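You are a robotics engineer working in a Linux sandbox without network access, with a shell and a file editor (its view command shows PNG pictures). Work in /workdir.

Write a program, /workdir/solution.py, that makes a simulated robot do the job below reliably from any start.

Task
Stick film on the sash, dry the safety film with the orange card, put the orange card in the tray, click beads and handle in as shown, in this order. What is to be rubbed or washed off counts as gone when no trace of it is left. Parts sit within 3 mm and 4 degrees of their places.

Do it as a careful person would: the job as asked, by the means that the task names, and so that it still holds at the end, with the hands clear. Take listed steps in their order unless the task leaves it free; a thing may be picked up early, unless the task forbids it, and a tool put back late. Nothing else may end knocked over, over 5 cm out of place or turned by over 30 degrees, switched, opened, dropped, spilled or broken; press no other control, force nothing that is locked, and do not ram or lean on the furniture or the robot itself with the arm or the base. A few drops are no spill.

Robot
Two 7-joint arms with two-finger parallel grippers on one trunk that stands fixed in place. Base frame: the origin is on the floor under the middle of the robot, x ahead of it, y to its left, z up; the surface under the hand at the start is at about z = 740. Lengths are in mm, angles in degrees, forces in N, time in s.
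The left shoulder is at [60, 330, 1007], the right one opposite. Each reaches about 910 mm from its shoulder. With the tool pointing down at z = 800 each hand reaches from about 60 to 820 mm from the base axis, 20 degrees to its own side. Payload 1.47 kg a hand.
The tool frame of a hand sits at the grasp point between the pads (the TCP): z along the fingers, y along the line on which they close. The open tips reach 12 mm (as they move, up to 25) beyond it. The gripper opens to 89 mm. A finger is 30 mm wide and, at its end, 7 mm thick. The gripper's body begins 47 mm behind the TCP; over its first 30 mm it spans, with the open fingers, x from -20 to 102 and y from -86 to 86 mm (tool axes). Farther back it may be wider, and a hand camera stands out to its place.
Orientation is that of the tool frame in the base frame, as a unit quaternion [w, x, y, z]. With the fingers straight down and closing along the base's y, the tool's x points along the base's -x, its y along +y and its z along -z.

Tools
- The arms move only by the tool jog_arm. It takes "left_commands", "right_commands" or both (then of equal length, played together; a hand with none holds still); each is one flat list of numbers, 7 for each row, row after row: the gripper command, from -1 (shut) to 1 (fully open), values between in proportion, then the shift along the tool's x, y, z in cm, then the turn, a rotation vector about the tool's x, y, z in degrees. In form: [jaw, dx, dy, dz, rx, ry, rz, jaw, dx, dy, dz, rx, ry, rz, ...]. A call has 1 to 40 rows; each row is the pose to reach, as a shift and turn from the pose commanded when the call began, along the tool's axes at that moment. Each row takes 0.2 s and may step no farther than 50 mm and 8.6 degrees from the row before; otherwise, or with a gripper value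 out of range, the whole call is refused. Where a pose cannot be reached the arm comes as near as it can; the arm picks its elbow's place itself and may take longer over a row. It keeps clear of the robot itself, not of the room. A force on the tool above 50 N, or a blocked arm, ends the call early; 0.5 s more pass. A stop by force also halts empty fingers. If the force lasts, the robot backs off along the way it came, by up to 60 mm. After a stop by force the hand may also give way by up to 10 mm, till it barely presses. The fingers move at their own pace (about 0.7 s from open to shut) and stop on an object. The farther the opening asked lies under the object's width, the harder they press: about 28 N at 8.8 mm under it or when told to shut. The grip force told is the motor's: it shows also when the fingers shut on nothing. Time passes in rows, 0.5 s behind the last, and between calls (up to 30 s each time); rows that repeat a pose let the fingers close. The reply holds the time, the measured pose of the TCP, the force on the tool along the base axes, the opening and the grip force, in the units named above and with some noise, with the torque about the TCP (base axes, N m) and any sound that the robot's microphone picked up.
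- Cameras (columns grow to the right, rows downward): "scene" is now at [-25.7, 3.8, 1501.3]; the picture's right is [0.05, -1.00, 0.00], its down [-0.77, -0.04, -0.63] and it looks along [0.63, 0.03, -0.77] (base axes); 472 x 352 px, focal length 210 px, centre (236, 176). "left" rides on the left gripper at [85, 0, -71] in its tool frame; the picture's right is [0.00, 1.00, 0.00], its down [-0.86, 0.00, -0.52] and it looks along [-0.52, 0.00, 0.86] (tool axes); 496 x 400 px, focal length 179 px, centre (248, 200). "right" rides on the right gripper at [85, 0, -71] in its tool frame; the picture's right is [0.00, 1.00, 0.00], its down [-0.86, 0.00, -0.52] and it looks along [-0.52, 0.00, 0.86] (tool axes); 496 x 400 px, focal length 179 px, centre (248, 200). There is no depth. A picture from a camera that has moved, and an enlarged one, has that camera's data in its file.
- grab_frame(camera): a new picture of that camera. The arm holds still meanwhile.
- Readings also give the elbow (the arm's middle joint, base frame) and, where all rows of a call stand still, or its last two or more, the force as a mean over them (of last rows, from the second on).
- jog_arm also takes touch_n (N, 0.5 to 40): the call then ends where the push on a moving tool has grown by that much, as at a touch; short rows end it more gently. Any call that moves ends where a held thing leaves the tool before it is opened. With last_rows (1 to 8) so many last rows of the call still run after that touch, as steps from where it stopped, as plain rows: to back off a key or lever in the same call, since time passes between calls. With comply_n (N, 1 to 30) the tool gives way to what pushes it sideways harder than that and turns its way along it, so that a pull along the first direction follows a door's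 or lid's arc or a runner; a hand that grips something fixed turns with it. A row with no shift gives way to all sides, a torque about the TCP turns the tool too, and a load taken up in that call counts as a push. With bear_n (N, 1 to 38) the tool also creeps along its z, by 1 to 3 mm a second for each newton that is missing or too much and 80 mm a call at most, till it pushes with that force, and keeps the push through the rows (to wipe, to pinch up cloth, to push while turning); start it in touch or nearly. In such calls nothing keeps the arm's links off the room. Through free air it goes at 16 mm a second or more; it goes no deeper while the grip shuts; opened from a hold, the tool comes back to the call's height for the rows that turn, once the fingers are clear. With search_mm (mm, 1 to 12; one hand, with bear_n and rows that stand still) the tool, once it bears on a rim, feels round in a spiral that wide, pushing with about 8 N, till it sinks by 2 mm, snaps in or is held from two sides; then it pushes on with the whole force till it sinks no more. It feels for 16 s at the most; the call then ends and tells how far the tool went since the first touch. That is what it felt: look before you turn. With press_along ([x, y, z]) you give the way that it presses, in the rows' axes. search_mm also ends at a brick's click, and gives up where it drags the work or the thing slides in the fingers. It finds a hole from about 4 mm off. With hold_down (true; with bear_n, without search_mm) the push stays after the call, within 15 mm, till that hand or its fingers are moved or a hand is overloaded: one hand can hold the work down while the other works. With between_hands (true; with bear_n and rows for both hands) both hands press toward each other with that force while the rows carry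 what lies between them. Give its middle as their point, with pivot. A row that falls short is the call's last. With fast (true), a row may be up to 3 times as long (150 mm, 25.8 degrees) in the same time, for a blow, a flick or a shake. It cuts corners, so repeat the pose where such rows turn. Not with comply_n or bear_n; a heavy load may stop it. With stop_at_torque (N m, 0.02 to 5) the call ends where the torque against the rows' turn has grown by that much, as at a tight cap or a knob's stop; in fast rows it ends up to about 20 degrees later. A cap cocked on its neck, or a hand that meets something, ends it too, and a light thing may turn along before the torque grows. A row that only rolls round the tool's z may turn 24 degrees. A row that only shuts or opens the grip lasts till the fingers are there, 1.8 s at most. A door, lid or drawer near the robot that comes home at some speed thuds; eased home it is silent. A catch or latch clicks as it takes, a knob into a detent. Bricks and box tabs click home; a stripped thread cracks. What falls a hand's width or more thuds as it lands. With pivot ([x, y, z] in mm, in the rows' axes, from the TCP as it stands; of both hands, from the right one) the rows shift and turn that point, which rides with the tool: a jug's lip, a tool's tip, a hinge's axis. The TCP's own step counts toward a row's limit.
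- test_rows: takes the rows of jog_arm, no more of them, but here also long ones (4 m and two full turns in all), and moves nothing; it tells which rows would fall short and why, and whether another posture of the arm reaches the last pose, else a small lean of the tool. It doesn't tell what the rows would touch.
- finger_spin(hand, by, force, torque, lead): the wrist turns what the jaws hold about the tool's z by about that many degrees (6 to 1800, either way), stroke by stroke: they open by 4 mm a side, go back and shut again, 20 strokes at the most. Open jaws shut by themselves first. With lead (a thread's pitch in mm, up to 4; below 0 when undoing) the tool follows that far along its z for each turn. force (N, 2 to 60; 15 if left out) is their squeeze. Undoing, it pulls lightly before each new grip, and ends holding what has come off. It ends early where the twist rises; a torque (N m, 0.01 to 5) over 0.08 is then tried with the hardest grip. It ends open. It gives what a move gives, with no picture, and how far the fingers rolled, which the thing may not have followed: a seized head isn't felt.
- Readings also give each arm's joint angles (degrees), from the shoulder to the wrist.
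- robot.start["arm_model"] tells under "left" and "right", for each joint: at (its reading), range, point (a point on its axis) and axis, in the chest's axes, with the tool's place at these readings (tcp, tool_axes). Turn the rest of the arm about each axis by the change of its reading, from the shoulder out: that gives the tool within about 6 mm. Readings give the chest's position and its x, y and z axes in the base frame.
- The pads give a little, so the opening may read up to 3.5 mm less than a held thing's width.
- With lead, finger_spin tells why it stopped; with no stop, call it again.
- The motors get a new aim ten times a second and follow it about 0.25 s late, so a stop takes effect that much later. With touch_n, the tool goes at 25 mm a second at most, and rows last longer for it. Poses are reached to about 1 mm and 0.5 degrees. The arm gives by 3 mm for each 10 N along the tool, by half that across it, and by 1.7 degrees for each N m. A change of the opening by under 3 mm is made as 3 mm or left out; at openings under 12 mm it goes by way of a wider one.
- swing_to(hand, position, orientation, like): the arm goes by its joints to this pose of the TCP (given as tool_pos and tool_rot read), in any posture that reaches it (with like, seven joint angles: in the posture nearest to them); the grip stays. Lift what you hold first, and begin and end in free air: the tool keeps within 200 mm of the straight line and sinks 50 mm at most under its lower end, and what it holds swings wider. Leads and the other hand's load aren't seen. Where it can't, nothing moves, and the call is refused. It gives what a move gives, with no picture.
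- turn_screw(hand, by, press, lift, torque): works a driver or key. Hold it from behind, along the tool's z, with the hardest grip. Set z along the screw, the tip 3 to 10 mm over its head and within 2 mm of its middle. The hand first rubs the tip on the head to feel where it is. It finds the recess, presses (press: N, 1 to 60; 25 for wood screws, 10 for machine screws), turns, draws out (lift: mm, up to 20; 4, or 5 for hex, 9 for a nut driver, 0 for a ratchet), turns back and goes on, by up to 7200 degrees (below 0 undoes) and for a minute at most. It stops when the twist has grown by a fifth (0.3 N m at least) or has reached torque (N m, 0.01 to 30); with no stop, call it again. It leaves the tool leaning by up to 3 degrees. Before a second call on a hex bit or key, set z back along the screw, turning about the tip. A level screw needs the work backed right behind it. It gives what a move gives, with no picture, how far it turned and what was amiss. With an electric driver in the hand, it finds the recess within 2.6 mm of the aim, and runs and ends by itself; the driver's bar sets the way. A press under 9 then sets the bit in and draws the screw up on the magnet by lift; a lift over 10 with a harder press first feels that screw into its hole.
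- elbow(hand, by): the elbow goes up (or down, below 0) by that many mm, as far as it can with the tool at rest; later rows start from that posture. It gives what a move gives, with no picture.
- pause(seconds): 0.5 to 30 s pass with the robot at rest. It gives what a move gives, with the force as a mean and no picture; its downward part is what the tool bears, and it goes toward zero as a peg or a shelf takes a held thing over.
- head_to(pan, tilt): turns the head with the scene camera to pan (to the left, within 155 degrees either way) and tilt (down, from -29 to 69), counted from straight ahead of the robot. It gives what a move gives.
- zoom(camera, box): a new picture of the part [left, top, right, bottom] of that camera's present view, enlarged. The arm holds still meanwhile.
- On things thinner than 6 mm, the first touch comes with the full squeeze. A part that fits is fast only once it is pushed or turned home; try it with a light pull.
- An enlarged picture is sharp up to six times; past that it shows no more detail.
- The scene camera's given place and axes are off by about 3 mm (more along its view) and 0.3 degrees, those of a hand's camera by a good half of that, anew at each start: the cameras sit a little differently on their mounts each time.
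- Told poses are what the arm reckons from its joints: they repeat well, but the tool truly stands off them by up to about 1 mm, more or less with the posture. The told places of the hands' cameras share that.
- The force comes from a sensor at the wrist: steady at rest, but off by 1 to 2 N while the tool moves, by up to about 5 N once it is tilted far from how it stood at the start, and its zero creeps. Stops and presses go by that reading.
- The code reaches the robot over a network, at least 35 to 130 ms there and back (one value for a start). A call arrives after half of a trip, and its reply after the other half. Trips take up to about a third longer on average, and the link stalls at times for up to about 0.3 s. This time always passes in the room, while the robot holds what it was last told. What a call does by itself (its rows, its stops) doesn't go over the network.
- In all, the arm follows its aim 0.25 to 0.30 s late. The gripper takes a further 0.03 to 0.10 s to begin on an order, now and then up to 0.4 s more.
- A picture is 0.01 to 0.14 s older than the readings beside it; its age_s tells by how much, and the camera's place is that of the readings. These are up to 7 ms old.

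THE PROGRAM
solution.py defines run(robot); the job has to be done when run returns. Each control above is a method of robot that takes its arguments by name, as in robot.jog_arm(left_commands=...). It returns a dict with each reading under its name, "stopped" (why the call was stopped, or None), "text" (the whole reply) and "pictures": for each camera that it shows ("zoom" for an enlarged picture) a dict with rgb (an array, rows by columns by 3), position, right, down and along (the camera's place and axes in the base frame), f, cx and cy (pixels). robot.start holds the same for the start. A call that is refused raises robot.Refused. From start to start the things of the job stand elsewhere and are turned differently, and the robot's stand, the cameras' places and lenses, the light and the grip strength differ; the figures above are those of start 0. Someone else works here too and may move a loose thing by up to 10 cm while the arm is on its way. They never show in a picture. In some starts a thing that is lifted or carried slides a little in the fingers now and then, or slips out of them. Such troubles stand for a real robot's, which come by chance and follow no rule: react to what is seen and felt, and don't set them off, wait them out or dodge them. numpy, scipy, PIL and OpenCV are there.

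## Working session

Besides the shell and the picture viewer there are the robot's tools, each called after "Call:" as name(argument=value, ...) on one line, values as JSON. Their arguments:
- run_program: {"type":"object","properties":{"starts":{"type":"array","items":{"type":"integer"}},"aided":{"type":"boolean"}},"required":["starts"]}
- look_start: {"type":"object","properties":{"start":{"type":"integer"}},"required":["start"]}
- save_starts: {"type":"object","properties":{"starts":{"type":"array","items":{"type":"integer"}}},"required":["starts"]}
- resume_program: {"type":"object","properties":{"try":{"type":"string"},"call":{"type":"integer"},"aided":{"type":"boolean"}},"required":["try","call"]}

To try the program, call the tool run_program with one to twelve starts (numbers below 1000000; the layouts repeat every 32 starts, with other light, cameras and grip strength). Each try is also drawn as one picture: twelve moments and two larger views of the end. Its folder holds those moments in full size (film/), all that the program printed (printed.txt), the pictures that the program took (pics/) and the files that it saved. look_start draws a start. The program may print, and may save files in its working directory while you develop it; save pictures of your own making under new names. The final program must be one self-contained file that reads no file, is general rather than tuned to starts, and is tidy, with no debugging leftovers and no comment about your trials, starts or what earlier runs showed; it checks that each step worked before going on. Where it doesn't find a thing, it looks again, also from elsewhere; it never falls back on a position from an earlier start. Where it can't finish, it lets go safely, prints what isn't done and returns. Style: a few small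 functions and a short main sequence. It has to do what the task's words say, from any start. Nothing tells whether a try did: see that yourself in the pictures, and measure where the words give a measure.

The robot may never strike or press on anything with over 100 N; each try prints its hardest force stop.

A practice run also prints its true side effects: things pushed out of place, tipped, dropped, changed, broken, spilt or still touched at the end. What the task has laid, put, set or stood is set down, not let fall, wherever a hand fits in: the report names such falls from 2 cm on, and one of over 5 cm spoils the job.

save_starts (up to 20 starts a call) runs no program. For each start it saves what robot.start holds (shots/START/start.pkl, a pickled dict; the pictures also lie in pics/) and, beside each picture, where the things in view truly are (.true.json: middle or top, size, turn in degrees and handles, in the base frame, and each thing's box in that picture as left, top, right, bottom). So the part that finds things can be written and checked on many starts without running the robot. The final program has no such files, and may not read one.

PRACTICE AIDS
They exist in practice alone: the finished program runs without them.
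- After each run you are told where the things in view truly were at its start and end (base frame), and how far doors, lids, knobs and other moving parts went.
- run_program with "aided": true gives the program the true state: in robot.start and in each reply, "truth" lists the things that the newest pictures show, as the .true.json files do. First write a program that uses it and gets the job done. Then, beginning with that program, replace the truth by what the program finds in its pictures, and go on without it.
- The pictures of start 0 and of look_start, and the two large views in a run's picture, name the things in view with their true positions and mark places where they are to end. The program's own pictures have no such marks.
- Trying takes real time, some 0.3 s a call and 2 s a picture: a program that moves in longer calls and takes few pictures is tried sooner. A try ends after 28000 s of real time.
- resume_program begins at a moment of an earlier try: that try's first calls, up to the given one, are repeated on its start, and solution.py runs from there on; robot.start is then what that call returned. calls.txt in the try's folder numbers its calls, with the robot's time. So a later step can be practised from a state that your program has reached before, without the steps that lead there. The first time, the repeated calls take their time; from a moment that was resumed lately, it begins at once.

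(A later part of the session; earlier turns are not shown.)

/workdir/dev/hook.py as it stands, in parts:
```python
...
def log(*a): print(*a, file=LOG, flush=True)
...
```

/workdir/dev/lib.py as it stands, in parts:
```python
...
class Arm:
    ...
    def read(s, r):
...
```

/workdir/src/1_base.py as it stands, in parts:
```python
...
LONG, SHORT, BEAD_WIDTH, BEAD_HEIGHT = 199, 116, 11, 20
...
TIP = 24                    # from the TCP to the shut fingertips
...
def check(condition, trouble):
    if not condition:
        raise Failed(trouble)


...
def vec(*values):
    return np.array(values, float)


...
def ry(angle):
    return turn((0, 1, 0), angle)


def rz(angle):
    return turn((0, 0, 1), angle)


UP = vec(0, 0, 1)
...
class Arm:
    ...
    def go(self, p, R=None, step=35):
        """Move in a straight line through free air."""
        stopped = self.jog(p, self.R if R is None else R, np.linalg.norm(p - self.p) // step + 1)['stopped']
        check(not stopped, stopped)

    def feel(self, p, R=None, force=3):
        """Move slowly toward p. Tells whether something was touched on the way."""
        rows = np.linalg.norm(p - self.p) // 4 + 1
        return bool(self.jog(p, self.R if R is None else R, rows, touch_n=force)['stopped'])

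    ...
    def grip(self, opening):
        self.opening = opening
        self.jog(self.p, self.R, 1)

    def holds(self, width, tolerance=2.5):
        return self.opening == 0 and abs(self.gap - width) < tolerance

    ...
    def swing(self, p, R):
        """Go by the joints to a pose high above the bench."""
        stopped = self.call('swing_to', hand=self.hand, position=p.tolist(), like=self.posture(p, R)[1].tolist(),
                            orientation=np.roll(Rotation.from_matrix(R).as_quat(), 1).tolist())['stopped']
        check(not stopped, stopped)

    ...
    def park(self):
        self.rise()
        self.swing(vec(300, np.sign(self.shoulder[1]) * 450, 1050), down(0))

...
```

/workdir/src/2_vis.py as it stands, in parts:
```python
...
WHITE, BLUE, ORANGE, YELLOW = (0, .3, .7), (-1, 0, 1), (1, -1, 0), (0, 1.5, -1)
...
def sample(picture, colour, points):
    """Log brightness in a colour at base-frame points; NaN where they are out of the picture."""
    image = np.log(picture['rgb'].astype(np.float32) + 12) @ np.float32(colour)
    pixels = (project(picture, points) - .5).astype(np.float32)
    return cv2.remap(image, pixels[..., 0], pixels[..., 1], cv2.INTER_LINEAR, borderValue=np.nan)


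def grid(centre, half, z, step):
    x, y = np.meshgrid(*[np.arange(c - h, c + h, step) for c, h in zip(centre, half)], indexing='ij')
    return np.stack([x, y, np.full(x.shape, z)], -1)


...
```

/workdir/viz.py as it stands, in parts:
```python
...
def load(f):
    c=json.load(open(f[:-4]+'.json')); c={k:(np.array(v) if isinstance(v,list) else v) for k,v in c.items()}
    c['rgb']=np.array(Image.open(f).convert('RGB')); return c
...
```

```bash
cd /workdir; ls; cat build.sh; cat dev/hook.py; cat src/1_base.py
```

```text
__pycache__
build.sh
dev
ds.py
last.sh
mk.sh
mont.py
pics
runs
shots
solution.py
src
start0
t1.py
t2.py
tmp
viz.py
#!/bin/bash
# build.sh            -> final program;   build.sh "film card beads" -> development build with log
cd /workdir
cat src/*.py > solution.py
if [ -n "$1" ]; then echo "STAGES='$1'" >> solution.py; cat dev/hook.py >> solution.py; fi
python3 -m pyflakes solution.py 2>/dev/null || python3 -m py_compile solution.py

import sys, time
LOG = open('log.txt', 'w')
def log(*a): print(*a, file=LOG, flush=True)
_call = Arm.call
def call(self, tool, **kw):
    who = [f.name for f in __import__('traceback').extract_stack()[-6:-1] if f.name not in ('run', 'call', 'jog', '<module>', '_run_code', '_run_module_as_main')]
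    call.n += 1
    r = _call(self, tool, **kw)
    o = {k: v for k, v in kw.items() if k in ('touch_n', 'bear_n', 'search_mm')}
    if 'truth' in r and r.get('pictures'):
        log(call.n, '/'.join(who), 'TRUTH', [(t['name'], t.get('centre', t.get('top')), t['yaw'], t.get('tilt'), t.get('foot_top_z')) for t in r['truth'] if t['name'] in ('safety film', 'orange card', 'long bead', 'short bead', 'sash handle', 'tray')])
    else:
        log(call.n, 't%.0f' % r['time_s'], self.hand[0], '/'.join(who), o or '', self.p.round(1), 'F', self.reading('contact_force').round(1), 'gap', self.gap, 'q', self.reading('joint angles').round().astype(int), r.get('heard') or '', (r['stopped'] or '')[:110])
    return r
call.n = 0
Arm.call = call
_match = match
def match(picture, shape, *a):
    r = _match(picture, shape, *a); log('      match %.2f' % r[0], r[1].round(1), shape.z); return r
_refine = refine
def refine(*a, **k):
    r = _refine(*a, **k); log('      refine', r[0].round(2), round(r[1], 4)); return r
np.set_printoptions(suppress=True, linewidth=200)
_run = run
def run(robot):
    try: _run(robot)
    except Failed as e: print('FAILED', e)
"""Glaze a small sash: stick the film on, dry it with the card, put the card in the tray,
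then click in the four beads and the handle.

Lengths are in mm, angles in degrees. A pose on the bench is (x, y, yaw) in the base frame.
"""
import cv2
import numpy as np
from scipy.ndimage import gaussian_filter1d
from scipy.spatial.transform import Rotation

TABLE, GLASS, RIM, LINER_TOP, CARD_TOP, SPINDLE_TOP = 740, 766.5, 778.3, 790.3, 821, 795
LONG, SHORT, BEAD_WIDTH, BEAD_HEIGHT = 199, 116, 11, 20
SPINDLE = (-88, -40)        # on the sash
TIP = 24                    # from the TCP to the shut fingertips
CARD_EDGE = 69              # from the TCP to the wiping edge of the held card
WRIST = 247                 # from the TCP back to the wrist
REACH = 700                 # from shoulder to wrist, with some bend left in the elbow


class Failed(Exception):
    """A step did not work out."""


def check(condition, trouble):
    if not condition:
        raise Failed(trouble)


# ---------------------------------------------------------------- geometry

def vec(*values):
    return np.array(values, float)


def turn(axis, angle):
    return cv2.Rodrigues(np.radians(angle) * np.asarray(axis, float))[0]


def rx(angle):
    return turn((1, 0, 0), angle)


def ry(angle):
    return turn((0, 1, 0), angle)


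def rz(angle):
    return turn((0, 0, 1), angle)


UP = vec(0, 0, 1)
CAMERA, CAMERA_AXES = vec(85, 0, -71), ry(-31) @ rz(90)


def down(yaw):
    """Tool pointing straight down, with its camera on the side that yaw points to."""
    return rz(yaw) @ rx(180)


def on(pose, x, y, z):
    """Base-frame point at (x, y) of a thing's own frame and at height z."""
    return vec(*pose[:2], 0) + rz(pose[2]) @ vec(x, y, z)


def project(camera, points):
    ray = np.asarray(points) - camera['position']
    scale = camera['f'] / (ray @ camera['along'])
    return np.stack([camera['cx'] + scale * (ray @ camera['right']),
                     camera['cy'] + scale * (ray @ camera['down'])], -1)


# ---------------------------------------------------------------- arms

class Chain:
    """Kinematics of one arm, used to choose postures away from the joint limits."""

    def __init__(self, start, hand):
        model = start['arm_model'][hand]
        self.at, self.limits = np.array(model['at']), np.array(model['range'])
        self.points = np.array(model['point']) + start['chest position']
        self.axes = np.array(model['axis']) / np.linalg.norm(model['axis'], axis=1)[:, None]
        self.tcp = np.array(model['tcp']) + start['chest position']
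        self.tool = Rotation.from_matrix(np.transpose(model['tool_axes'])).as_matrix()

    def forward(self, q):
        R, shift, points, axes = np.eye(3), np.zeros(3), [], []
        for point, axis, angle in zip(self.points, self.axes, q - self.at):
            points.append(R @ point + shift)
            axes.append(R @ axis)
            R = R @ turn(axis, angle)
            shift = points[-1] - R @ point
        return R @ self.tcp + shift, R @ self.tool, np.array(points), np.array(axes)

    def solve(self, p, R, q):
        rest = q * [1, 1, 1, 1, 0, 1, 0]
        for k in range(60):
            p_now, R_now, points, axes = self.forward(q)
            miss = np.r_[(p - p_now) / 300, cv2.Rodrigues(R @ R_now.T)[0].ravel()]
            J = np.vstack([np.cross(axes, p_now - points).T / 300, axes.T])
            inverse = J.T @ np.linalg.inv(J @ J.T + 1e-3 * np.eye(6))
            step = np.degrees(inverse @ miss) + (k < 40) * .3 * (np.eye(7) - inverse @ J) @ (rest - q)
            q = np.clip(q + step / max(1, np.abs(step).max() / 23), self.limits[:, 0] + 3, self.limits[:, 1] - 3)
        return q, 300 * np.linalg.norm(miss)

    def posture(self, p, R, near):
        """Cost and joint angles of the most comfortable posture for a tool pose."""
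        options = []
        for seed in [vec(20, 0, 0, 105, q5, 75, q7) for q5 in (0, 80, -80) for q7 in (-120, 0, 120)]:
            q, miss = self.solve(p, R, seed)
            margin = np.abs(q[:, None] - self.limits).min()
            options.append((100 * miss + .3 * np.abs(q[[1, 2, 4]]).sum() + 5 * max(0, 30 - margin)
                            + .1 * np.abs(q - near).sum(), q))
        return min(options, key=lambda option: option[0])


class Arm:
    """One arm, moved in base-frame poses. Both arms share `readings`, the newest reply."""

    def __init__(self, robot, hand, readings):
        self.robot, self.hand, self.readings = robot, hand, readings
        self.chain = Chain(robot.start, hand)
        self.shoulder = self.chain.points[0]
        self.opening, self.camera_shift, self.sash = 89, np.zeros(3), None

    def reading(self, name):
        return np.array(self.readings[f'{self.hand}_{name}'], float)

    p = property(lambda self: self.reading('tool_pos'))
    R = property(lambda self: Rotation.from_quat(np.roll(self.reading('tool_rot'), -1)).as_matrix())
    gap = property(lambda self: float(self.reading('finger_gap')))

    def call(self, tool, **arguments):
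        try:
            reply = getattr(self.robot, tool)(**arguments)
        except self.robot.Refused as refusal:
            raise Failed(f'{tool} was refused: {refusal}') from None
        self.readings.update(reply)
        return reply

    def jog(self, p, R, rows, **options):
        shift = self.R.T @ (p - self.p) / 10
        spin = Rotation.from_matrix(self.R.T @ R).as_rotvec(degrees=True)
        rows = min(40, int(max(rows, np.linalg.norm(spin) // 7.5 + 1)))
        commands = [[2 * self.opening / 89 - 1, *shift * k / rows, *spin * k / rows] for k in range(1, rows + 1)]
        return self.call('jog_arm', **{f'{self.hand}_commands': np.ravel(commands).tolist()}, **options)

    def go(self, p, R=None, step=35):
        """Move in a straight line through free air."""
        stopped = self.jog(p, self.R if R is None else R, np.linalg.norm(p - self.p) // step + 1)['stopped']
        check(not stopped, stopped)

    def feel(self, p, R=None, force=3):
        """Move slowly toward p. Tells whether something was touched on the way."""
        rows = np.linalg.norm(p - self.p) // 4 + 1
        return bool(self.jog(p, self.R if R is None else R, rows, touch_n=force)['stopped'])

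    def press(self, force, slide=(0, 0, 0), rows=8, **options):
        """Bear straight down, sliding if asked. Tells whether a click was heard."""
        along = (self.R.T @ -UP).tolist()
        reply = self.jog(self.p + slide, self.R, rows, bear_n=force, press_along=along, **options)
        return any(sound in str(reply.get('heard')) for sound in ('snap', 'click'))

    def grip(self, opening):
        self.opening = opening
        self.jog(self.p, self.R, 1)

    def holds(self, width, tolerance=2.5):
        return self.opening == 0 and abs(self.gap - width) < tolerance

    def posture(self, p, R):
        return self.chain.posture(p, R, self.reading('joint angles'))

    def swing(self, p, R):
        """Go by the joints to a pose high above the bench."""
        stopped = self.call('swing_to', hand=self.hand, position=p.tolist(), like=self.posture(p, R)[1].tolist(),
                            orientation=np.roll(Rotation.from_matrix(R).as_quat(), 1).tolist())['stopped']
        check(not stopped, stopped)

    def inward(self, p):
        """Level direction and distance from p to the shoulder."""
        way = (self.shoulder - p) * (1, 1, 0)
        return way / np.linalg.norm(way), np.linalg.norm(way)

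    def lean(self, tip, R):
        """R, leaned toward the shoulder as far as it takes to reach a point with the fingertips."""
        way, distance = self.inward(tip)
        angle = np.degrees(np.arcsin(np.clip((distance - REACH + 5) / (WRIST + TIP), 0, .7)))
        return turn(np.cross(UP, way), angle) @ R

    def rise(self, height=910):
        """Draw the hand up out of the work, and a little toward the shoulder if it is far out."""
        if self.p[2] < height - 5:
            self.go(self.p + 30 * UP)
            way, distance = self.inward(self.p)
            self.go(self.p + max(0, height - self.p[2]) * UP + np.clip(distance - 640, 0, 80) * way)

    def park(self):
        self.rise()
        self.swing(vec(300, np.sign(self.shoulder[1]) * 450, 1050), down(0))

    def picture(self, point, half):
        """Enlarged hand-camera picture of the level rectangle with the given half sides round a point."""
        right, below, along = (self.R @ CAMERA_AXES).T
        camera = dict(self.robot.start['pictures'][self.hand], position=self.p + self.R @ CAMERA,
                      right=right, down=below, along=along)
        corners = project(camera, [point + vec(a * half[0], b * half[1], 0) for a in (-1, 1) for b in (-1, 1)])
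        size = camera['rgb'].shape[1::-1]
        box = np.r_[np.clip(corners.min(0), 0, np.subtract(size, 80)), np.clip(corners.max(0), 80, size)]
        picture = self.call('zoom', camera=self.hand, box=box.astype(int).tolist())['pictures']['zoom']
        return dict(picture, position=picture['position'] + self.R @ self.camera_shift)

    def look_down(self, point, height, half, yaw=0):
        """Picture of a point from straight above it."""
        R = rz(yaw) @ ry(-12) @ down(0)
        self.rise()
        self.swing(point + height * UP - R @ CAMERA, R)
        self.go(point + height * UP - R @ CAMERA, R)
        return self.picture(point, half)
```

```bash
cd /workdir; cat src/2_vis.py
```

```text
# ---------------------------------------------------------------- finding things by their outlines

WHITE, BLUE, ORANGE, YELLOW = (0, .3, .7), (-1, 0, 1), (1, -1, 0), (0, 1.5, -1)


class Shape:
    """An outline at height z: sides of (x, y, outward normal) samples. In `colour`, a mix of the
    log colour channels, it is brighter inside than outside, or a bright line if `line` is set."""

    def __init__(self, sides, z, colour=WHITE, line=False):
        self.sides, self.z, self.colour, self.line = sides, z, colour, line


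def edge(a, b):
    a, b = vec(*a), vec(*b)
    length = np.linalg.norm(b - a)
    t = np.linspace(.12, .88, max(4, int(length / 4)))[:, None]
    return np.c_[a + t * (b - a), np.tile(vec(b[1] - a[1], a[0] - b[0]) / length, (len(t), 1))]


def arc(radius, first, last):
    t = np.radians(np.linspace(first, last, 8))
    return np.c_[radius * np.cos(t), radius * np.sin(t), np.cos(t), np.sin(t)]


def rectangle(dx, dy):
    corners = vec((1, -1), (1, 1), (-1, 1), (-1, -1)) * (dx / 2, dy / 2)
    return [edge(corners[k - 1], corners[k]) for k in range(4)]


FRAME = Shape(rectangle(210, 270), RIM)
LINER = Shape(rectangle(116, 208), LINER_TOP, YELLOW)
FILM = Shape(rectangle(136, 196.5), LINER_TOP, line=True)
CARD = Shape(rectangle(8, 100), CARD_TOP - 2, ORANGE)
CARD_ASLANT = Shape(rectangle(20, 98), CARD_TOP - 20, ORANGE)
TRAY = Shape(rectangle(140, 124), TABLE + 21, BLUE)
HANDLE = Shape([arc(10.5, -140, -20), arc(10.5, 20, 140), edge((-12, 4.4), (-80, 6.9)),
                edge((-80, -6.9), (-12, -4.4))], TABLE + 14.4)
BEADS = {length: [Shape(rectangle(length, 17.5), TABLE + 10), Shape(rectangle(length, BEAD_WIDTH), TABLE + 19)]
         for length in (LONG, SHORT)}       # lying on its side, standing upright


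def sample(picture, colour, points):
    """Log brightness in a colour at base-frame points; NaN where they are out of the picture."""
    image = np.log(picture['rgb'].astype(np.float32) + 12) @ np.float32(colour)
    pixels = (project(picture, points) - .5).astype(np.float32)
    return cv2.remap(image, pixels[..., 0], pixels[..., 1], cv2.INTER_LINEAR, borderValue=np.nan)


def grid(centre, half, z, step):
    x, y = np.meshgrid(*[np.arange(c - h, c + h, step) for c, h in zip(centre, half)], indexing='ij')
    return np.stack([x, y, np.full(x.shape, z)], -1)


def match(picture, shape, centre, half, yaws, step, allowed):
    """Best score (0 to 1) and pose of one shape in an area. Every side has to show for a high score."""
    pad = int(max(np.hypot(*side[:, :2].T).max() for side in shape.sides) / step) + 2
    points = grid(centre, np.add(half, pad * step), shape.z, step / 2)
    slope = np.nan_to_num(np.gradient(cv2.GaussianBlur(sample(picture, shape.colour, points), (7, 7), 1.5)[::2, ::2], step))
    gx, gy = slope / (np.hypot(*slope) + .015)
    points = points[::2, ::2][pad:-pad, pad:-pad]
    (n, m), mask, best = points.shape[:2], allowed(points), (-1, None)
    for yaw in yaws:
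        R, sides = rz(yaw)[:2, :2].T, []
        for side in shape.sides:
            side = side[::len(side) // 9 + 1]
            places = zip(np.rint(side[:, :2] @ R / step).astype(int) + pad, np.float32(side[:, 2:] @ R))
            sides.append(-sum(a * gx[i:i + n, j:j + m] + b * gy[i:i + n, j:j + m]
                              for (i, j), (a, b) in places) / len(side))
        score = (np.mean(sides, 0) + np.min(sides, 0)) / 2 * mask
        peak = np.unravel_index(np.argmax(score), score.shape)
        if score[peak] > best[0]:
            best = score[peak], vec(*points[peak][:2], yaw)
    return best


def search(picture, shapes, centre, half, yaws, step=2, allowed=lambda points: 1):
    """Pose and shape of the best match in an area, or (None, None) if nothing there fits."""
    (score, pose), shape = max(((match(picture, shape, centre, half, yaws, step, allowed), shape)
                                for shape in shapes), key=lambda found: found[0][0])
    return (pose, shape) if score > .62 else (None, None)


def refine(picture, shape, pose, reaches=(3, 1.5), scaled=False):
    """Pull an outline onto the nearest edges. Gives its pose and, if scaled, its apparent size."""
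    model, scale = np.vstack(shape.sides), 1
    share = np.concatenate([np.full(len(side), len(side) ** -.25) for side in shape.sides])
    for reach in reaches:
        R = rz(pose[2])[:, :2].T
        spokes, normals = scale * model[:, :2] @ R, model[:, 2:] @ R
        t = np.arange(-reach - 2, reach + 2.05, .1)
        profiles = sample(picture, shape.colour, (on(pose, 0, 0, shape.z) + spokes)[:, None] + normals[:, None] * t[:, None])
        edges = -np.nan_to_num(gaussian_filter1d(profiles, 6, order=1 + shape.line))[:, 20:-20]
        offsets, clear = t[20:-20][edges.argmax(1)], edges.max(1) > (.0003 if shape.line else .003)
        A = np.c_[normals[:, :2], np.radians(np.cross(spokes, normals)[:, 2]), scaled * (spokes * normals).sum(1)]
        misses = np.zeros(len(A))
        for _ in range(6):
            weights = share * clear / np.hypot(1, 4 * misses / reach)
            change = np.linalg.lstsq(A * weights[:, None], offsets * weights, rcond=1e-6)[0]
            misses = offsets - A @ change
        pose, scale = pose + change[:3], scale * (1 + change[3])
    return pose, scale


def find_sash(arm):
    """Rough pose of the sash, from the head camera."""
    for pan, tilt in ((0, 50), (-20, 45), (20, 55)):
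        arm.call('head_to', pan=pan, tilt=tilt)
        picture = arm.call('grab_frame', camera='scene')['pictures']['scene']
        pose, _ = search(picture, [FRAME], (600, -50), (200, 300), range(-21, 22, 3), step=3)
        if pose is not None:
            return pose
    raise Failed('the sash is not to be seen')


def measure_sash(arm, rough):
    """Look at the sash from two sides. That gives its pose and how the camera sits off its mount."""
    equations, values, yaws = [], [], []
    for yaw, height in ((0, 240), (-90 * np.sign(arm.shoulder[1]), 260)):
        picture = arm.look_down(on(rough, 0, 0, RIM), height, (125, 155), yaw)
        pose, _ = search(picture, [FRAME], rough, (30, 30), rough[2] + np.arange(-4, 5), step=3)
        check(pose is not None, 'the sash is not where the head camera saw it')
        pose, scale = refine(picture, FRAME, pose, (6, 3, 1.5), scaled=True)
        equations.append(np.c_[np.eye(3, 2), -arm.R])
        values += [*pose[:2], height * (1 - 1 / scale)]
        yaws.append(pose[2])
    solution = np.linalg.lstsq(np.vstack(equations), values, rcond=None)[0]
    arm.sash, arm.camera_shift = vec(*solution[:2], np.mean(yaws)), arm.camera_shift + solution[2:]


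def survey(arm, name, shapes, yaws, ignore=()):
    """Rough pose of a thing on this arm's side of the sash, looked for from one place after another."""
    def allowed(points):
        x, y, _ = np.moveaxis((points - on(arm.sash, 0, 0, 0)) @ rz(arm.sash[2]), -1, 0)
        free = ((np.abs(x) > 125) | (np.abs(y) > 155)) & (np.abs(y) < 600) & (x > -240)
        for pose in ignore:
            free &= np.linalg.norm(points[..., :2] - pose[:2], axis=-1) > 25
        return free

    for x, y in ((-40, 300), (110, 270), (-130, 130), (-100, 440), (100, 440), (100, 80)):
        spot = on(arm.sash, x, y * np.sign(arm.shoulder[1]), TABLE + 10)
        picture = arm.look_down(spot, 410, (230, 280))
        pose, shape = search(picture, shapes, spot, (230, 280), yaws, allowed=allowed)
        if pose is not None:
            return pose, shape
    raise Failed(f'the {name} is not to be seen')


def inspect(arm, name, shape, rough, half):
    """Exact pose of a thing, from close above its rough pose."""
    picture = arm.look_down(on(rough, 0, 0, shape.z), 230, half)
    pose, _ = search(picture, [shape], rough, (30, 30), rough[2] + np.arange(-6, 7))
    check(pose is not None, f'the {name} is no longer where it was seen')
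    return refine(picture, shape, pose)[0], picture
```

```bash
cd /workdir; cat src/3_film.py; cat src/4_beads.py; cat src/5_main.py
```

```text
# ---------------------------------------------------------------- film

def film_grip(pose, z, pitch=40, offset=(0, 0, 0)):
    """Tool pose that holds the near left corner of a film which would lie flat at a pose and height."""
    tip = on(pose, -39.6, 72, z + 14.1) + rz(pose[2]) @ offset
    R = rz(pose[2]) @ ry(pitch - 90) @ down(90)
    return tip - TIP * R[:, 2], R


def find_film(arm):
    rough, _ = survey(arm, 'film', [LINER], range(-30, 31, 2))
    liner, picture = inspect(arm, 'film', LINER, rough, (105, 130))
    return refine(picture, FILM, vec(*on(liner, -16, 0, 0)[:2], liner[2]), (1.5, 1))[0]


def peel_film(arm):
    """Pinch the overhanging corner of the film and peel it off its liner."""
    film = find_film(arm)
    p, R = film_grip(film, LINER_TOP, offset=(-2, 0, -20))
    arm.grip(36)
    arm.swing(p - 50 * R[:, 2] + 80 * UP, R)
    arm.go(p - 35 * R[:, 2], R)
    arm.go(p, R, step=10)
    arm.go(*film_grip(film, LINER_TOP), step=5)
    arm.go(*film_grip(film, LINER_TOP))
    arm.grip(0)
    check(arm.holds(1, .85), 'the film is not between the fingers')
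    for lift in (5, 10, 15, 25):
        arm.go(*film_grip(film, LINER_TOP, offset=(0, -lift ** 2 / 130, lift)), step=2.5)
    arm.go(*film_grip(film, LINER_TOP, offset=(0, -50, 110)), step=8)
    arm.go(*film_grip(film, LINER_TOP, 15, (5, -82, 186)), step=15)
    check(arm.holds(1, .85), 'the film slipped out of the fingers')


def lay_film(arm):
    """Roll the hanging film out on the glass from right to left, then press the held corner down."""
    place = vec(*on(arm.sash, -2, -2, 0)[:2], arm.sash[2])
    arm.go(*film_grip(place, GLASS, 15, (10, -110, 200)), step=15)
    for angle, pitch in ((65, 15), (50, 15), (35, 20), (20, 28), (8, 36)):
        sin, cos = np.sin(np.radians(angle)), np.cos(np.radians(angle))
        arm.go(*film_grip(place, GLASS, pitch, (10 * sin, -170 * (1 - cos) - 12 * sin, 170 * sin)), step=8)
    for height in (12, 7):
        arm.go(*film_grip(place, GLASS + height), step=3)
    arm.grip(12)
    arm.go(arm.p - 50 * arm.R[:, 2], step=5)
    arm.rise()
    corner = on(arm.sash, -55, 65, GLASS + TIP)
    arm.grip(0)
    arm.swing(corner + 110 * UP, down(arm.sash[2]))
    arm.go(corner + 45 * UP)
    arm.feel(corner - 4 * UP, force=4)
    arm.rise()


def stick_film(arm):
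    peel_film(arm)
    lay_film(arm)
    arm.look_down(on(arm.sash, 0, 0, GLASS), 230, (85, 115))


# ---------------------------------------------------------------- card

def take_card(arm):
    rough, _ = survey(arm, 'card', [CARD, CARD_ASLANT], range(-30, 31, 2))
    card, _ = inspect(arm, 'card', CARD, rough, (50, 85))
    p, R = on(card, 0, 0, CARD_TOP - 3), rz(card[2]) @ ry(5) @ down(90)
    arm.grip(30)
    arm.swing(p - 110 * R[:, 2], R)
    arm.go(p - 35 * R[:, 2], R)
    check(not arm.feel(p, R), 'the fingers met something on their way to the card')
    arm.grip(0)
    check(arm.holds(7), 'the card is not between the fingers')
    arm.go(p - 110 * R[:, 2], R, step=15)


def wipe(arm):
    """Draw the card's edge over the whole film in overlapping strokes."""
    start = on(arm.sash, 15, -90, GLASS)
    lean = next((angle for angle in range(25, 45) if arm.inward(
        start + (WRIST + CARD_EDGE) * rx(-angle) @ UP)[1] < REACH), 45)
    R = rz(arm.sash[2]) @ rx(-lean) @ down(0)
    arm.swing(start + 100 * UP - CARD_EDGE * R[:, 2] + (0, 60, 0), R)
    for x in (15, -15):
        p = on(arm.sash, x, -90, GLASS) - CARD_EDGE * R[:, 2]
        arm.go(p + 25 * UP, R)
        check(arm.feel(p - 15 * UP, R) and arm.holds(7), 'the card did not meet the film')
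        arm.press(6, rz(arm.sash[2]) @ vec(0, 170, 0), rows=22)
        arm.go(arm.p + 30 * UP)
    arm.rise(960)


def dry_film(arm):
    take_card(arm)
    wipe(arm)
    arm.look_down(on(arm.sash, 0, 0, GLASS), 260, (85, 115))


def stow_card(arm):
    """Stand the card's edge in the tray and let its top down on the lower finger."""
    def slanted(pitch):
        return rz(tray[2]) @ rx(pitch - 90) @ down(0)

    tray, _ = survey(arm, 'tray', [TRAY], range(-90, 90, 3))
    tray, _ = inspect(arm, 'tray', TRAY, tray, (110, 110))
    R = slanted(42)
    p = on(tray, 0, -45, TABLE + 4) - CARD_EDGE * R[:, 2]
    arm.swing(p + 120 * UP, R)
    arm.go(p + 45 * UP, R)
    arm.picture(on(tray, 0, 0, TRAY.z), (90, 90))
    check(arm.feel(p - 12 * UP, R, force=2), 'the card did not meet the tray')
    arm.grip(26)
    for pitch, y, height in ((50, 5, 17), (60, 18, 10), (65, 28, 7), (65, 36, 7)):
        R = slanted(pitch)
        arm.go(on(tray, 0, y, TABLE + 4 + height) + R @ vec(0, 13, -22), R, step=4)
    arm.look_down(on(tray, 0, 0, TRAY.z), 230, (110, 110))


# ---------------------------------------------------------------- picking parts off the table

def grasp_pose(arm, part, depth):
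    """Tool pose over a part's origin, with the lowest corner of the fingertips `depth` above the table."""
    options = []
    for yaw in (part[2], part[2] + 180):
        R = arm.lean(on(part, 0, 0, TABLE), down(yaw))
        tip = on(part, 0, 0, TABLE + depth + 15 * abs(R[2, 0]) + 17 * abs(R[2, 1]))
        p = tip + R[:, 2] * (tip[2] - TABLE - depth - 4) / R[2, 2] * (1, 1, 0) - TIP * R[:, 2]
        x, y, _ = (p + R @ CAMERA - on(arm.sash, 0, 0, 0)) @ rz(arm.sash[2])
        cramped = (x > 190 and y > -320) or y < -600
        options.append((arm.posture(p, R)[0] + 300 * cramped, p, R))
    return min(options, key=lambda option: option[0])[1:]


def hover(arm, name, shapes, part, depth):
    """Bring the open hand over a part, looking again until the part is seen right below it."""
    arm.grip(60)
    p, R = grasp_pose(arm, part, depth(shapes[0]))
    arm.swing(p - 130 * R[:, 2], R)
    for _ in range(4):
        arm.go(p - 65 * R[:, 2], R)
        half = np.abs(np.vstack(shapes[0].sides)[:, :2] @ rz(part[2])[:2, :2].T).max(0) + 25
        picture = arm.picture(on(part, 0, 0, shapes[0].z), half)
        seen, shape = search(picture, shapes, part, (20, 20), part[2] + np.arange(-8, 9), step=1.5)
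        check(seen is not None, f'the {name} is no longer where it was seen')
        seen = refine(picture, shape, seen)[0]
        moved, part = np.abs(seen - part).max(), seen
        p, turned = grasp_pose(arm, part, depth(shape))
        R = turned if turned[:, 0] @ R[:, 0] > 0 else turned @ rz(180)
        if moved < 6:
            break
    return part, shape, p, R


def drag_clear(arm, top, unloaded):
    """One finger has landed on something: slide the part away from it under the shut fingertips."""
    arm.press(10, rows=4)
    force, torque = arm.reading('contact_force'), 1000 * (arm.reading('torque') - unloaded)
    across = arm.R[:, 1] * (1, 1, 0)
    side = np.sign((torque - np.cross(TIP * arm.R[:, 2], force)) @ np.cross(across, UP))
    arm.go(arm.p - 30 * arm.R[:, 2])
    arm.grip(0)
    p = top - TIP * arm.R[:, 2]
    arm.go(p + 15 * UP)
    if arm.feel(p - 3 * UP):
        arm.press(3, -22 * side * across)


def pick(arm, name, shapes, yaws, depth, widths):
    """Find a part and lift it. Gives the pose it lay in, its shape and the tool pose that gripped it."""
    part, shape = survey(arm, name, shapes, yaws)
    part, shape, p, R = hover(arm, name, sorted(shapes, key=lambda other: other is not shape), part, depth)
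    width = widths[shapes.index(shape)]
    arm.grip(width + 9)
    arm.go(p - 25 * R[:, 2], R)
    unloaded = arm.reading('torque')
    if arm.feel(p, R) and arm.p[2] > p[2] + 2.5:
        drag_clear(arm, on(part, -25 * (shape is HANDLE), 0, shape.z), unloaded)
        raise Failed(f'there was no room for a finger beside the {name}')
    arm.grip(0)
    check(arm.holds(width), f'the {name} is not between the fingers')
    p, R = arm.p, arm.R
    arm.rise()
    return part, shape, p, R


def set_down(arm, p, R):
    """Lower what the hand holds onto the table under p, and let go."""
    arm.rise()
    arm.swing(vec(*p[:2], 900), R)
    arm.go(vec(*p[:2], TABLE + 70), R)
    arm.feel(vec(*p[:2], TABLE + 20), R)
    arm.grip(min(89, arm.gap + 12))
    arm.rise()


# ---------------------------------------------------------------- beads

def bead_slots(sash):
    """Length, pose and the side toward the glass of each bead, in the order of fitting."""
    return [(length, vec(*on(sash, x, y, 0)[:2], sash[2] + yaw), inner) for length, x, y, yaw, inner in (
        (LONG, 64.5, 0, -90, -1), (LONG, -64.5, 0, -90, 1), (SHORT, 0, 94.5, 0, -1), (SHORT, 0, -94.5, 0, 1))]


def bead_hold(arm, slot):
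    """How to hold a bead by its top so that a slot is in reach: the tool's pose from the bead's
    middle, and which end of the bead is toward the shoulder."""
    centre, along = on(slot, 0, 0, GLASS), rz(slot[2])[:, 0]
    near = np.sign(arm.inward(centre)[0] @ along)
    lean = next((angle for angle in range(20) if arm.inward(
        centre + near * along * (WRIST + 40) * np.sin(np.radians(angle)))[1] < REACH + 5), 20)
    R = ry(near * lean) @ down(0)
    depth = min(6, 7.5 - 15 * abs(R[2, 0]))
    return (BEAD_HEIGHT / 2 - depth) * UP - TIP * R[:, 2], R, near


def gasket_is_up(arm, middle, axes):
    """Whether the top of the bead in the left hand is darker than the table beneath it."""
    picture = arm.picture(middle + 35 * axes[:, 0], (40, 40))
    strip = sample(picture, WHITE, middle + grid((35, 0), (12, 22), BEAD_HEIGHT / 2, 1) @ axes.T)
    return np.nanmedian(strip[:, 20:25]) < np.nanmedian(strip[:, np.r_[:8, -8:0]])


def turn_bead(left, right, length, lying, picked, hold):
    """The left hand takes the bead by its end and rolls it gasket down; the right takes it by its top."""
    middle, axes = on(right.sash, -70, -270, 915), rz(-65)
    right.swing(middle + axes @ picked[0], axes @ picked[1])
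    right.go(middle + axes @ picked[0], axes @ picked[1])
    R = axes @ ry(90) @ rz(0)
    p = middle - (length / 2 - 25 + TIP) * axes[:, 0]
    left.grip(50)
    left.swing(p - 90 * R[:, 2] + 30 * UP, R)
    left.go(p - 40 * R[:, 2], R)
    check(not left.feel(p, R), 'the left hand met the end of the bead')
    left.grip(0)
    check(left.holds(right.gap, 3), 'the left hand missed the bead')
    right.grip(50)
    right.go(right.p + 35 * UP)
    top = middle + axes @ hold[0], axes @ hold[1]
    right.go(top[0] + 35 * UP, top[1])
    for rolls in ([90], [0, -90]) if lying else ([0], [-90, -180]):
        for roll in rolls:
            left.go(p, R @ rz(roll))
        left.go(p, R @ rz(roll))
        if not gasket_is_up(right, middle, axes):
            break
    else:
        raise Failed('the gasket of the bead cannot be made out')
    right.grip(36)
    right.go(*top, step=15)
    right.go(*top)
    right.grip(0)
    check(right.holds(BEAD_WIDTH), 'the right hand missed the bead')
    left.grip(44)
    left.go(p - 70 * R[:, 2])
    left.park()


def seat_bead(arm, length, slot, inner, hold):
    """Dip one end of the bead into the recess, feel for the end wall, level it, slide it to its
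    side wall and push. Tells whether it clicked."""
    offset, R, near = hold
    axes, wall = rz(slot[2]), RIM if length == LONG else GLASS + BEAD_HEIGHT
    tilt = turn(axes[:, 1], near * np.degrees(np.arctan(18 / (length - 18))))
    low_corner = on(slot, near * (length / 2 - 18), 6 * inner, wall - 9.5)
    p = low_corner + tilt @ axes @ (offset - vec(near * length / 2, 0, -BEAD_HEIGHT / 2))
    arm.swing(p + 90 * UP + 30 * arm.inward(p)[0], tilt @ axes @ R)
    arm.go(p + 20 * UP, tilt @ axes @ R)
    if arm.feel(p, tilt @ axes @ R):
        check(arm.p[2] < p[2] + 6, 'the bead landed on the frame')
        arm.go(arm.p + 1.5 * UP)
    check(arm.feel(arm.p + 36 * near * axes[:, 0]) and arm.holds(BEAD_WIDTH), 'the bead did not meet the end wall')
    pivot = on(slot, near * length / 2, 0, wall)
    arm.go(pivot + tilt.T @ (arm.p - pivot) - .3 * near * axes[:, 0], axes @ R, step=3)
    sideways = (on(slot, 0, -.5 * inner, 0) - arm.p) @ axes[:, 1]
    arm.feel(arm.p + sideways * axes[:, 1], axes @ R)
    arm.feel(arm.p - 14 * UP, axes @ R)
    return arm.press(26) or arm.press(30)


def press_home(arm, top, R):
    """Let go of a part and push on its top with the shut fingertips. Tells whether it clicked."""
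    arm.grip(arm.gap + 8)
    arm.go(arm.p + 20 * UP)
    arm.grip(0)
    arm.go(top + 8 * UP - TIP * R[:, 2], R)
    arm.feel(top - 4 * UP - TIP * R[:, 2], R)
    return arm.press(28) or arm.press(36)


def fit_bead(left, right, length, slot, inner):
    lying = BEADS[length][0]
    part, shape, p, R = pick(right, 'bead', BEADS[length], range(0, 180, 2),
                             lambda shape: 2 if shape is lying else 10, (BEAD_HEIGHT, BEAD_WIDTH))
    axes = rz(part[2] if rz(part[2])[:, 0] @ R[:, 0] > 0 else part[2] + 180)
    offset = axes.T @ (p - on(part, 0, 0, TABLE + (BEAD_WIDTH if shape is lying else BEAD_HEIGHT) / 2))
    hold = bead_hold(right, slot)
    turn_bead(left, right, length, shape is lying, (offset, axes.T @ R), hold)
    clicked = seat_bead(right, length, slot, inner, hold)
    clicked = clicked or press_home(right, on(slot, 0, 0, GLASS + BEAD_HEIGHT), right.R)
    right.grip(20)
    right.rise()
    check(clicked, 'the bead did not click in')


# ---------------------------------------------------------------- handle

def fit_handle(arm):
    """Grip the handle by its hub and push it onto the spindle, with the lever to the left."""
    for _ in range(2):
        handle, _, p, R = pick(arm, 'handle', [HANDLE], range(0, 360, 4), lambda shape: 4, (21,))
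        if R[2, 2] < -np.cos(np.radians(5)):
            break
        set_down(arm, on(arm.sash, -30, -330, 0), R)
    spin = rz(arm.sash[2] - 90 - handle[2])
    p = on(arm.sash, *SPINDLE, SPINDLE_TOP) + spin @ (p - on(handle, 0, 0, TABLE))
    arm.swing(p + 90 * UP, spin @ R)
    arm.go(p + 8 * UP, spin @ R)
    arm.go(p + 8 * UP, spin @ R)
    check(arm.feel(p - 16 * UP, spin @ R) and arm.holds(21), 'the handle did not meet the spindle')
    clicked = arm.press(20, search_mm=5) if arm.p[2] > p[2] - 4 else arm.press(20)
    clicked = clicked or press_home(arm, on(arm.sash, *SPINDLE, SPINDLE_TOP + 9), arm.R)
    arm.grip(27)
    arm.rise()
    check(clicked, 'the handle did not click on')


# ---------------------------------------------------------------- the job

def free_hands(left, right):
    pass


def run(robot):
    readings = dict(robot.start)
    left, right = Arm(robot, 'left', readings), Arm(robot, 'right', readings)
    right.park()
    left.park()
    rough = find_sash(left)
    if 'film' in STAGES:
        measure_sash(left, rough)
        stick_film(left)
    if 'card' in STAGES:
        dry_film(left)
        stow_card(left)
    left.park()
    if 'beads' in STAGES:
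        measure_sash(right, rough)
        for slot in bead_slots(right.sash):
            for _ in range(3):
                try:
                    fit_bead(left, right, *slot)
                    break
                except Failed as e:
                    print('FAILED', e)
                    if 'room' not in str(e): return
        for _ in range(3):
            try:
                fit_handle(right)
                break
            except Failed as e:
                print('FAILED', e)
                if 'room' not in str(e): return
        right.park()
```

View /workdir/start0/pics/000_scene.png

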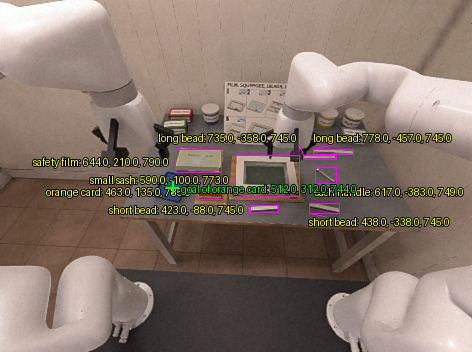

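```bash
cd /workdir; cat tmp/k.py; ls runs | tail -40; cat mont.py; cat ds.py; cat last.sh; cat shots/0/pics/*scene.true.json 2>/dev/null | head -50
```

```text
import pickle
exec(open('src/1_base.py').read())
np.set_printoptions(suppress=True,linewidth=200,precision=2)
st=pickle.load(open('shots/0/start.pkl','rb'))
print(CAMERA_AXES.T, (ry(90))[:,0], (ry(90))[:,2])
L,R=Chain(st,'left'),Chain(st,'right')
home=vec(0,-45,-18,138,-12,85,-12)
for az in (-90,-65,-50):
  for x0,y0 in ((540,-150),(640,-150),(540,0),(640,0)):
    m=vec(x0-70,y0-270,915); ax=rz(az); Rl=ax@ry(90)
    out=[]
    for ln in (199,116):
        c,q=L.posture(m-(ln/2-1)*ax[:,0],Rl,home); out+=[round(c),q.round()]
    c,q=R.posture(m+20*UP,ax@down(0),home)
    print(az,x0,y0,*out,'R',q.round())
003_start0
004_start0
005_start0
006_start0
007_start0
008_start0
009_start0
010_start0
011_start0
012_start0
013_start0
014_start0
015_start0
016_start0
017_start0
018_start0
019_start0
020_start0
021_start0
022_start12
022_start6
022_start8
023_start12
023_start6
023_start8
024_start1
024_start2
024_start3
024_start4
024_start5
024_start6
024_start7
024_start8
025_start10
025_start11
025_start12
025_start13
025_start14
025_start15
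025_start9
import sys
from PIL import Image, ImageDraw
def mont(out, files, cols=2, scale=1.0, rot=False):
    ims=[Image.open(f).convert('RGB') for f in files]
    if rot: ims=[i.rotate(180) for i in ims]
    ims=[i.resize((int(i.width*scale),int(i.height*scale)),Image.LANCZOS) for i in ims]
    w=max(i.width for i in ims);h=max(i.height for i in ims)
    rows=(len(ims)+cols-1)//cols
    M=Image.new('RGB',(w*cols,h*rows))
    for k,i in enumerate(ims):
        d=ImageDraw.Draw(i); d.text((2,2),files[k].split('/')[-1],fill=(255,255,0))
        M.paste(i,((k%cols)*w,(k//cols)*h))
    M.save(out)
if __name__=='__main__':
    mont(sys.argv[1],sys.argv[4:],int(sys.argv[2]),abs(float(sys.argv[3])),float(sys.argv[3])<0)
exec(open('/workdir/viz.py').read())
import pickle
G=pickle.load(open('/workdir/tmp/G.pkl','rb'))
NAMES='sceneR sceneL survey sashR1 sashR2 p0 p1 p2 p3 p4 sashL1 sashL2 film card tray'.split()
def files(s):
    d=glob.glob(f'/workdir/runs/02[45]_start{s}/pics')[0]
    return dict(zip(NAMES,sorted(glob.glob(d+'/*zoom.png'))))
def gt(s):
    T=[g for g in G[s] if g[0] not in('drip tray','sash leaflet','small sash')]
    S=V(*T[0][1])-V(54,310,12)
    return S,T
#!/bin/bash
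ls -d runs/*start* | tail -1
{"time_s": 0.0, "things": [{"name": "safety film", "centre": [644.0, 210.0, 790.0], "size": [196.0, 136.0, 0.0], "yaw": -90.0, "tilt": 0, "foot_top_z": [790.0, 791.0], "box": [175, 149, 221, 172]}, {"name": "orange card", "centre": [463.0, 135.0, 785.0], "size": [100.0, 8.0, 72.0], "yaw": -90.0, "tilt": 5, "foot_top_z": [749.0, 821.0], "box": [197, 186, 223, 199]}, {"name": "tray", "top": [512.0, 312.0, 744.0], "size": [116.0, 130.0], "yaw": -102.0}, {"name": "long bead", "centre": [778.0, -457.0, 745.0], "size": [199.0, 11.0, 20.0], "yaw": -91.0, "tilt": 90, "foot_top_z": [740.0, 751.0], "box": [313, 149, 353, 154]}, {"name": "short bead", "centre": [423.0, -88.0, 745.0], "size": [11.0, 116.0, 20.0], "yaw": -173.0, "tilt": 90, "foot_top_z": [740.0, 751.0], "box": [250, 205, 278, 212]}, {"name": "long bead", "centre": [735.0, -358.0, 745.0], "size": [199.0, 11.0, 20.0], "yaw": -88.0, "tilt": 90, "foot_top_z": [740.0, 751.0], "box": [303, 155, 336, 159]}, {"name": "short bead", "centre": [438.0, -338.0, 745.0], "size": [11.0, 116.0, 20.0], "yaw": 168.0, "tilt": 90, "foot_top_z": [740.0, 751.0], "box": [309, 203, 339, 213]}, {"name": "sash handle", "centre": [617.0, -383.0, 749.0], "size": [106.0, 21.0, 18.0], "yaw": 42.0, "tilt": 0, "foot_top_z": [740.0, 758.0], "box": [315, 167, 336, 183]}, {"name": "small sash", "centre": [590.0, -100.0, 773.0], "size": [270.0, 210.0, 45.0], "yaw": -90.0, "tilt": 0, "foot_top_z": [750.0, 795.0], "box": [235, 155, 299, 196]}]}
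```

```bash
cd /workdir; python3 - <<'E'
s=open('src/4_beads.py').read()
a=s.index('def gasket_is_up'); b=s.index('def seat_bead')
s=s[:a]+'''def top_brightness(arm, middle, axes):
    """Log brightness of the top of the bead in the left hand: the gasket is much darker than the rest."""
    picture = arm.picture(middle + 35 * axes[:, 0], (40, 40))
    return np.nanmedian(sample(picture, WHITE, middle + grid((35, 0), (12, 3), BEAD_HEIGHT / 2, 1) @ axes.T))


def turn_bead(left, right, length, lying, picked, hold):
    """The left hand takes the bead by its end and rolls it gasket down; the right takes it by its top."""
    middle, axes = vec(470, -130, 930), rz(-90)
    right.swing(middle + axes @ picked[0], axes @ picked[1])
    right.go(middle + axes @ picked[0], axes @ picked[1])
    p, R = middle - (length / 2 - 25 + TIP) * axes[:, 0], axes @ ry(90)
    left.grip(50)
    left.swing(p - 90 * R[:, 2] + 30 * UP, R)
    left.go(p - 40 * R[:, 2], R)
    check(not left.feel(p, R), 'the left hand met the end of the bead')
    left.grip(0)
    check(left.holds(right.gap, 3), 'the left hand missed the bead')
    right.grip(50)
    right.go(right.p + 35 * UP)
    top = middle + axes @ hold[0], axes @ hold[1]
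    right.go(top[0] + 35 * UP, top[1])
    if lying:
        brightness = {}
        for roll in (90, -90):
            left.go(p, R)
            left.go(p, R @ rz(roll))
            brightness[roll] = top_brightness(right, middle, axes)
        check(abs(brightness[90] - brightness[-90]) > .3, 'the gasket of the bead cannot be made out')
        if brightness[90] > brightness[-90]:
            left.go(p, R)
            left.go(p, R @ rz(90))
    right.grip(36)
    right.go(*top, step=15)
    right.go(*top)
    right.grip(0)
    check(right.holds(BEAD_WIDTH), 'the right hand missed the bead')
    left.grip(44)
    left.go(p - 70 * R[:, 2])
    left.park()


'''+s[b:]
open('src/4_beads.py','w').write(s)
E
cat >> dev/hook.py <<'E'
_tb = top_brightness
def top_brightness(*a):
    r = _tb(*a); log('      brightness %.2f' % r); return r
E
./build.sh beads; python3 - <<'E'
import pickle
st=pickle.load(open('/workdir/shots/0/start.pkl','rb'))
print(st['arm_model']['left']['range'])
E
```

```text
[[-175.0, 175.0], [-116.0, 118.0], [-175.0, 175.0], [-3.0, 181.0], [-175.0, 175.0], [-95.0, 178.0], [-175.0, 175.0]]
```

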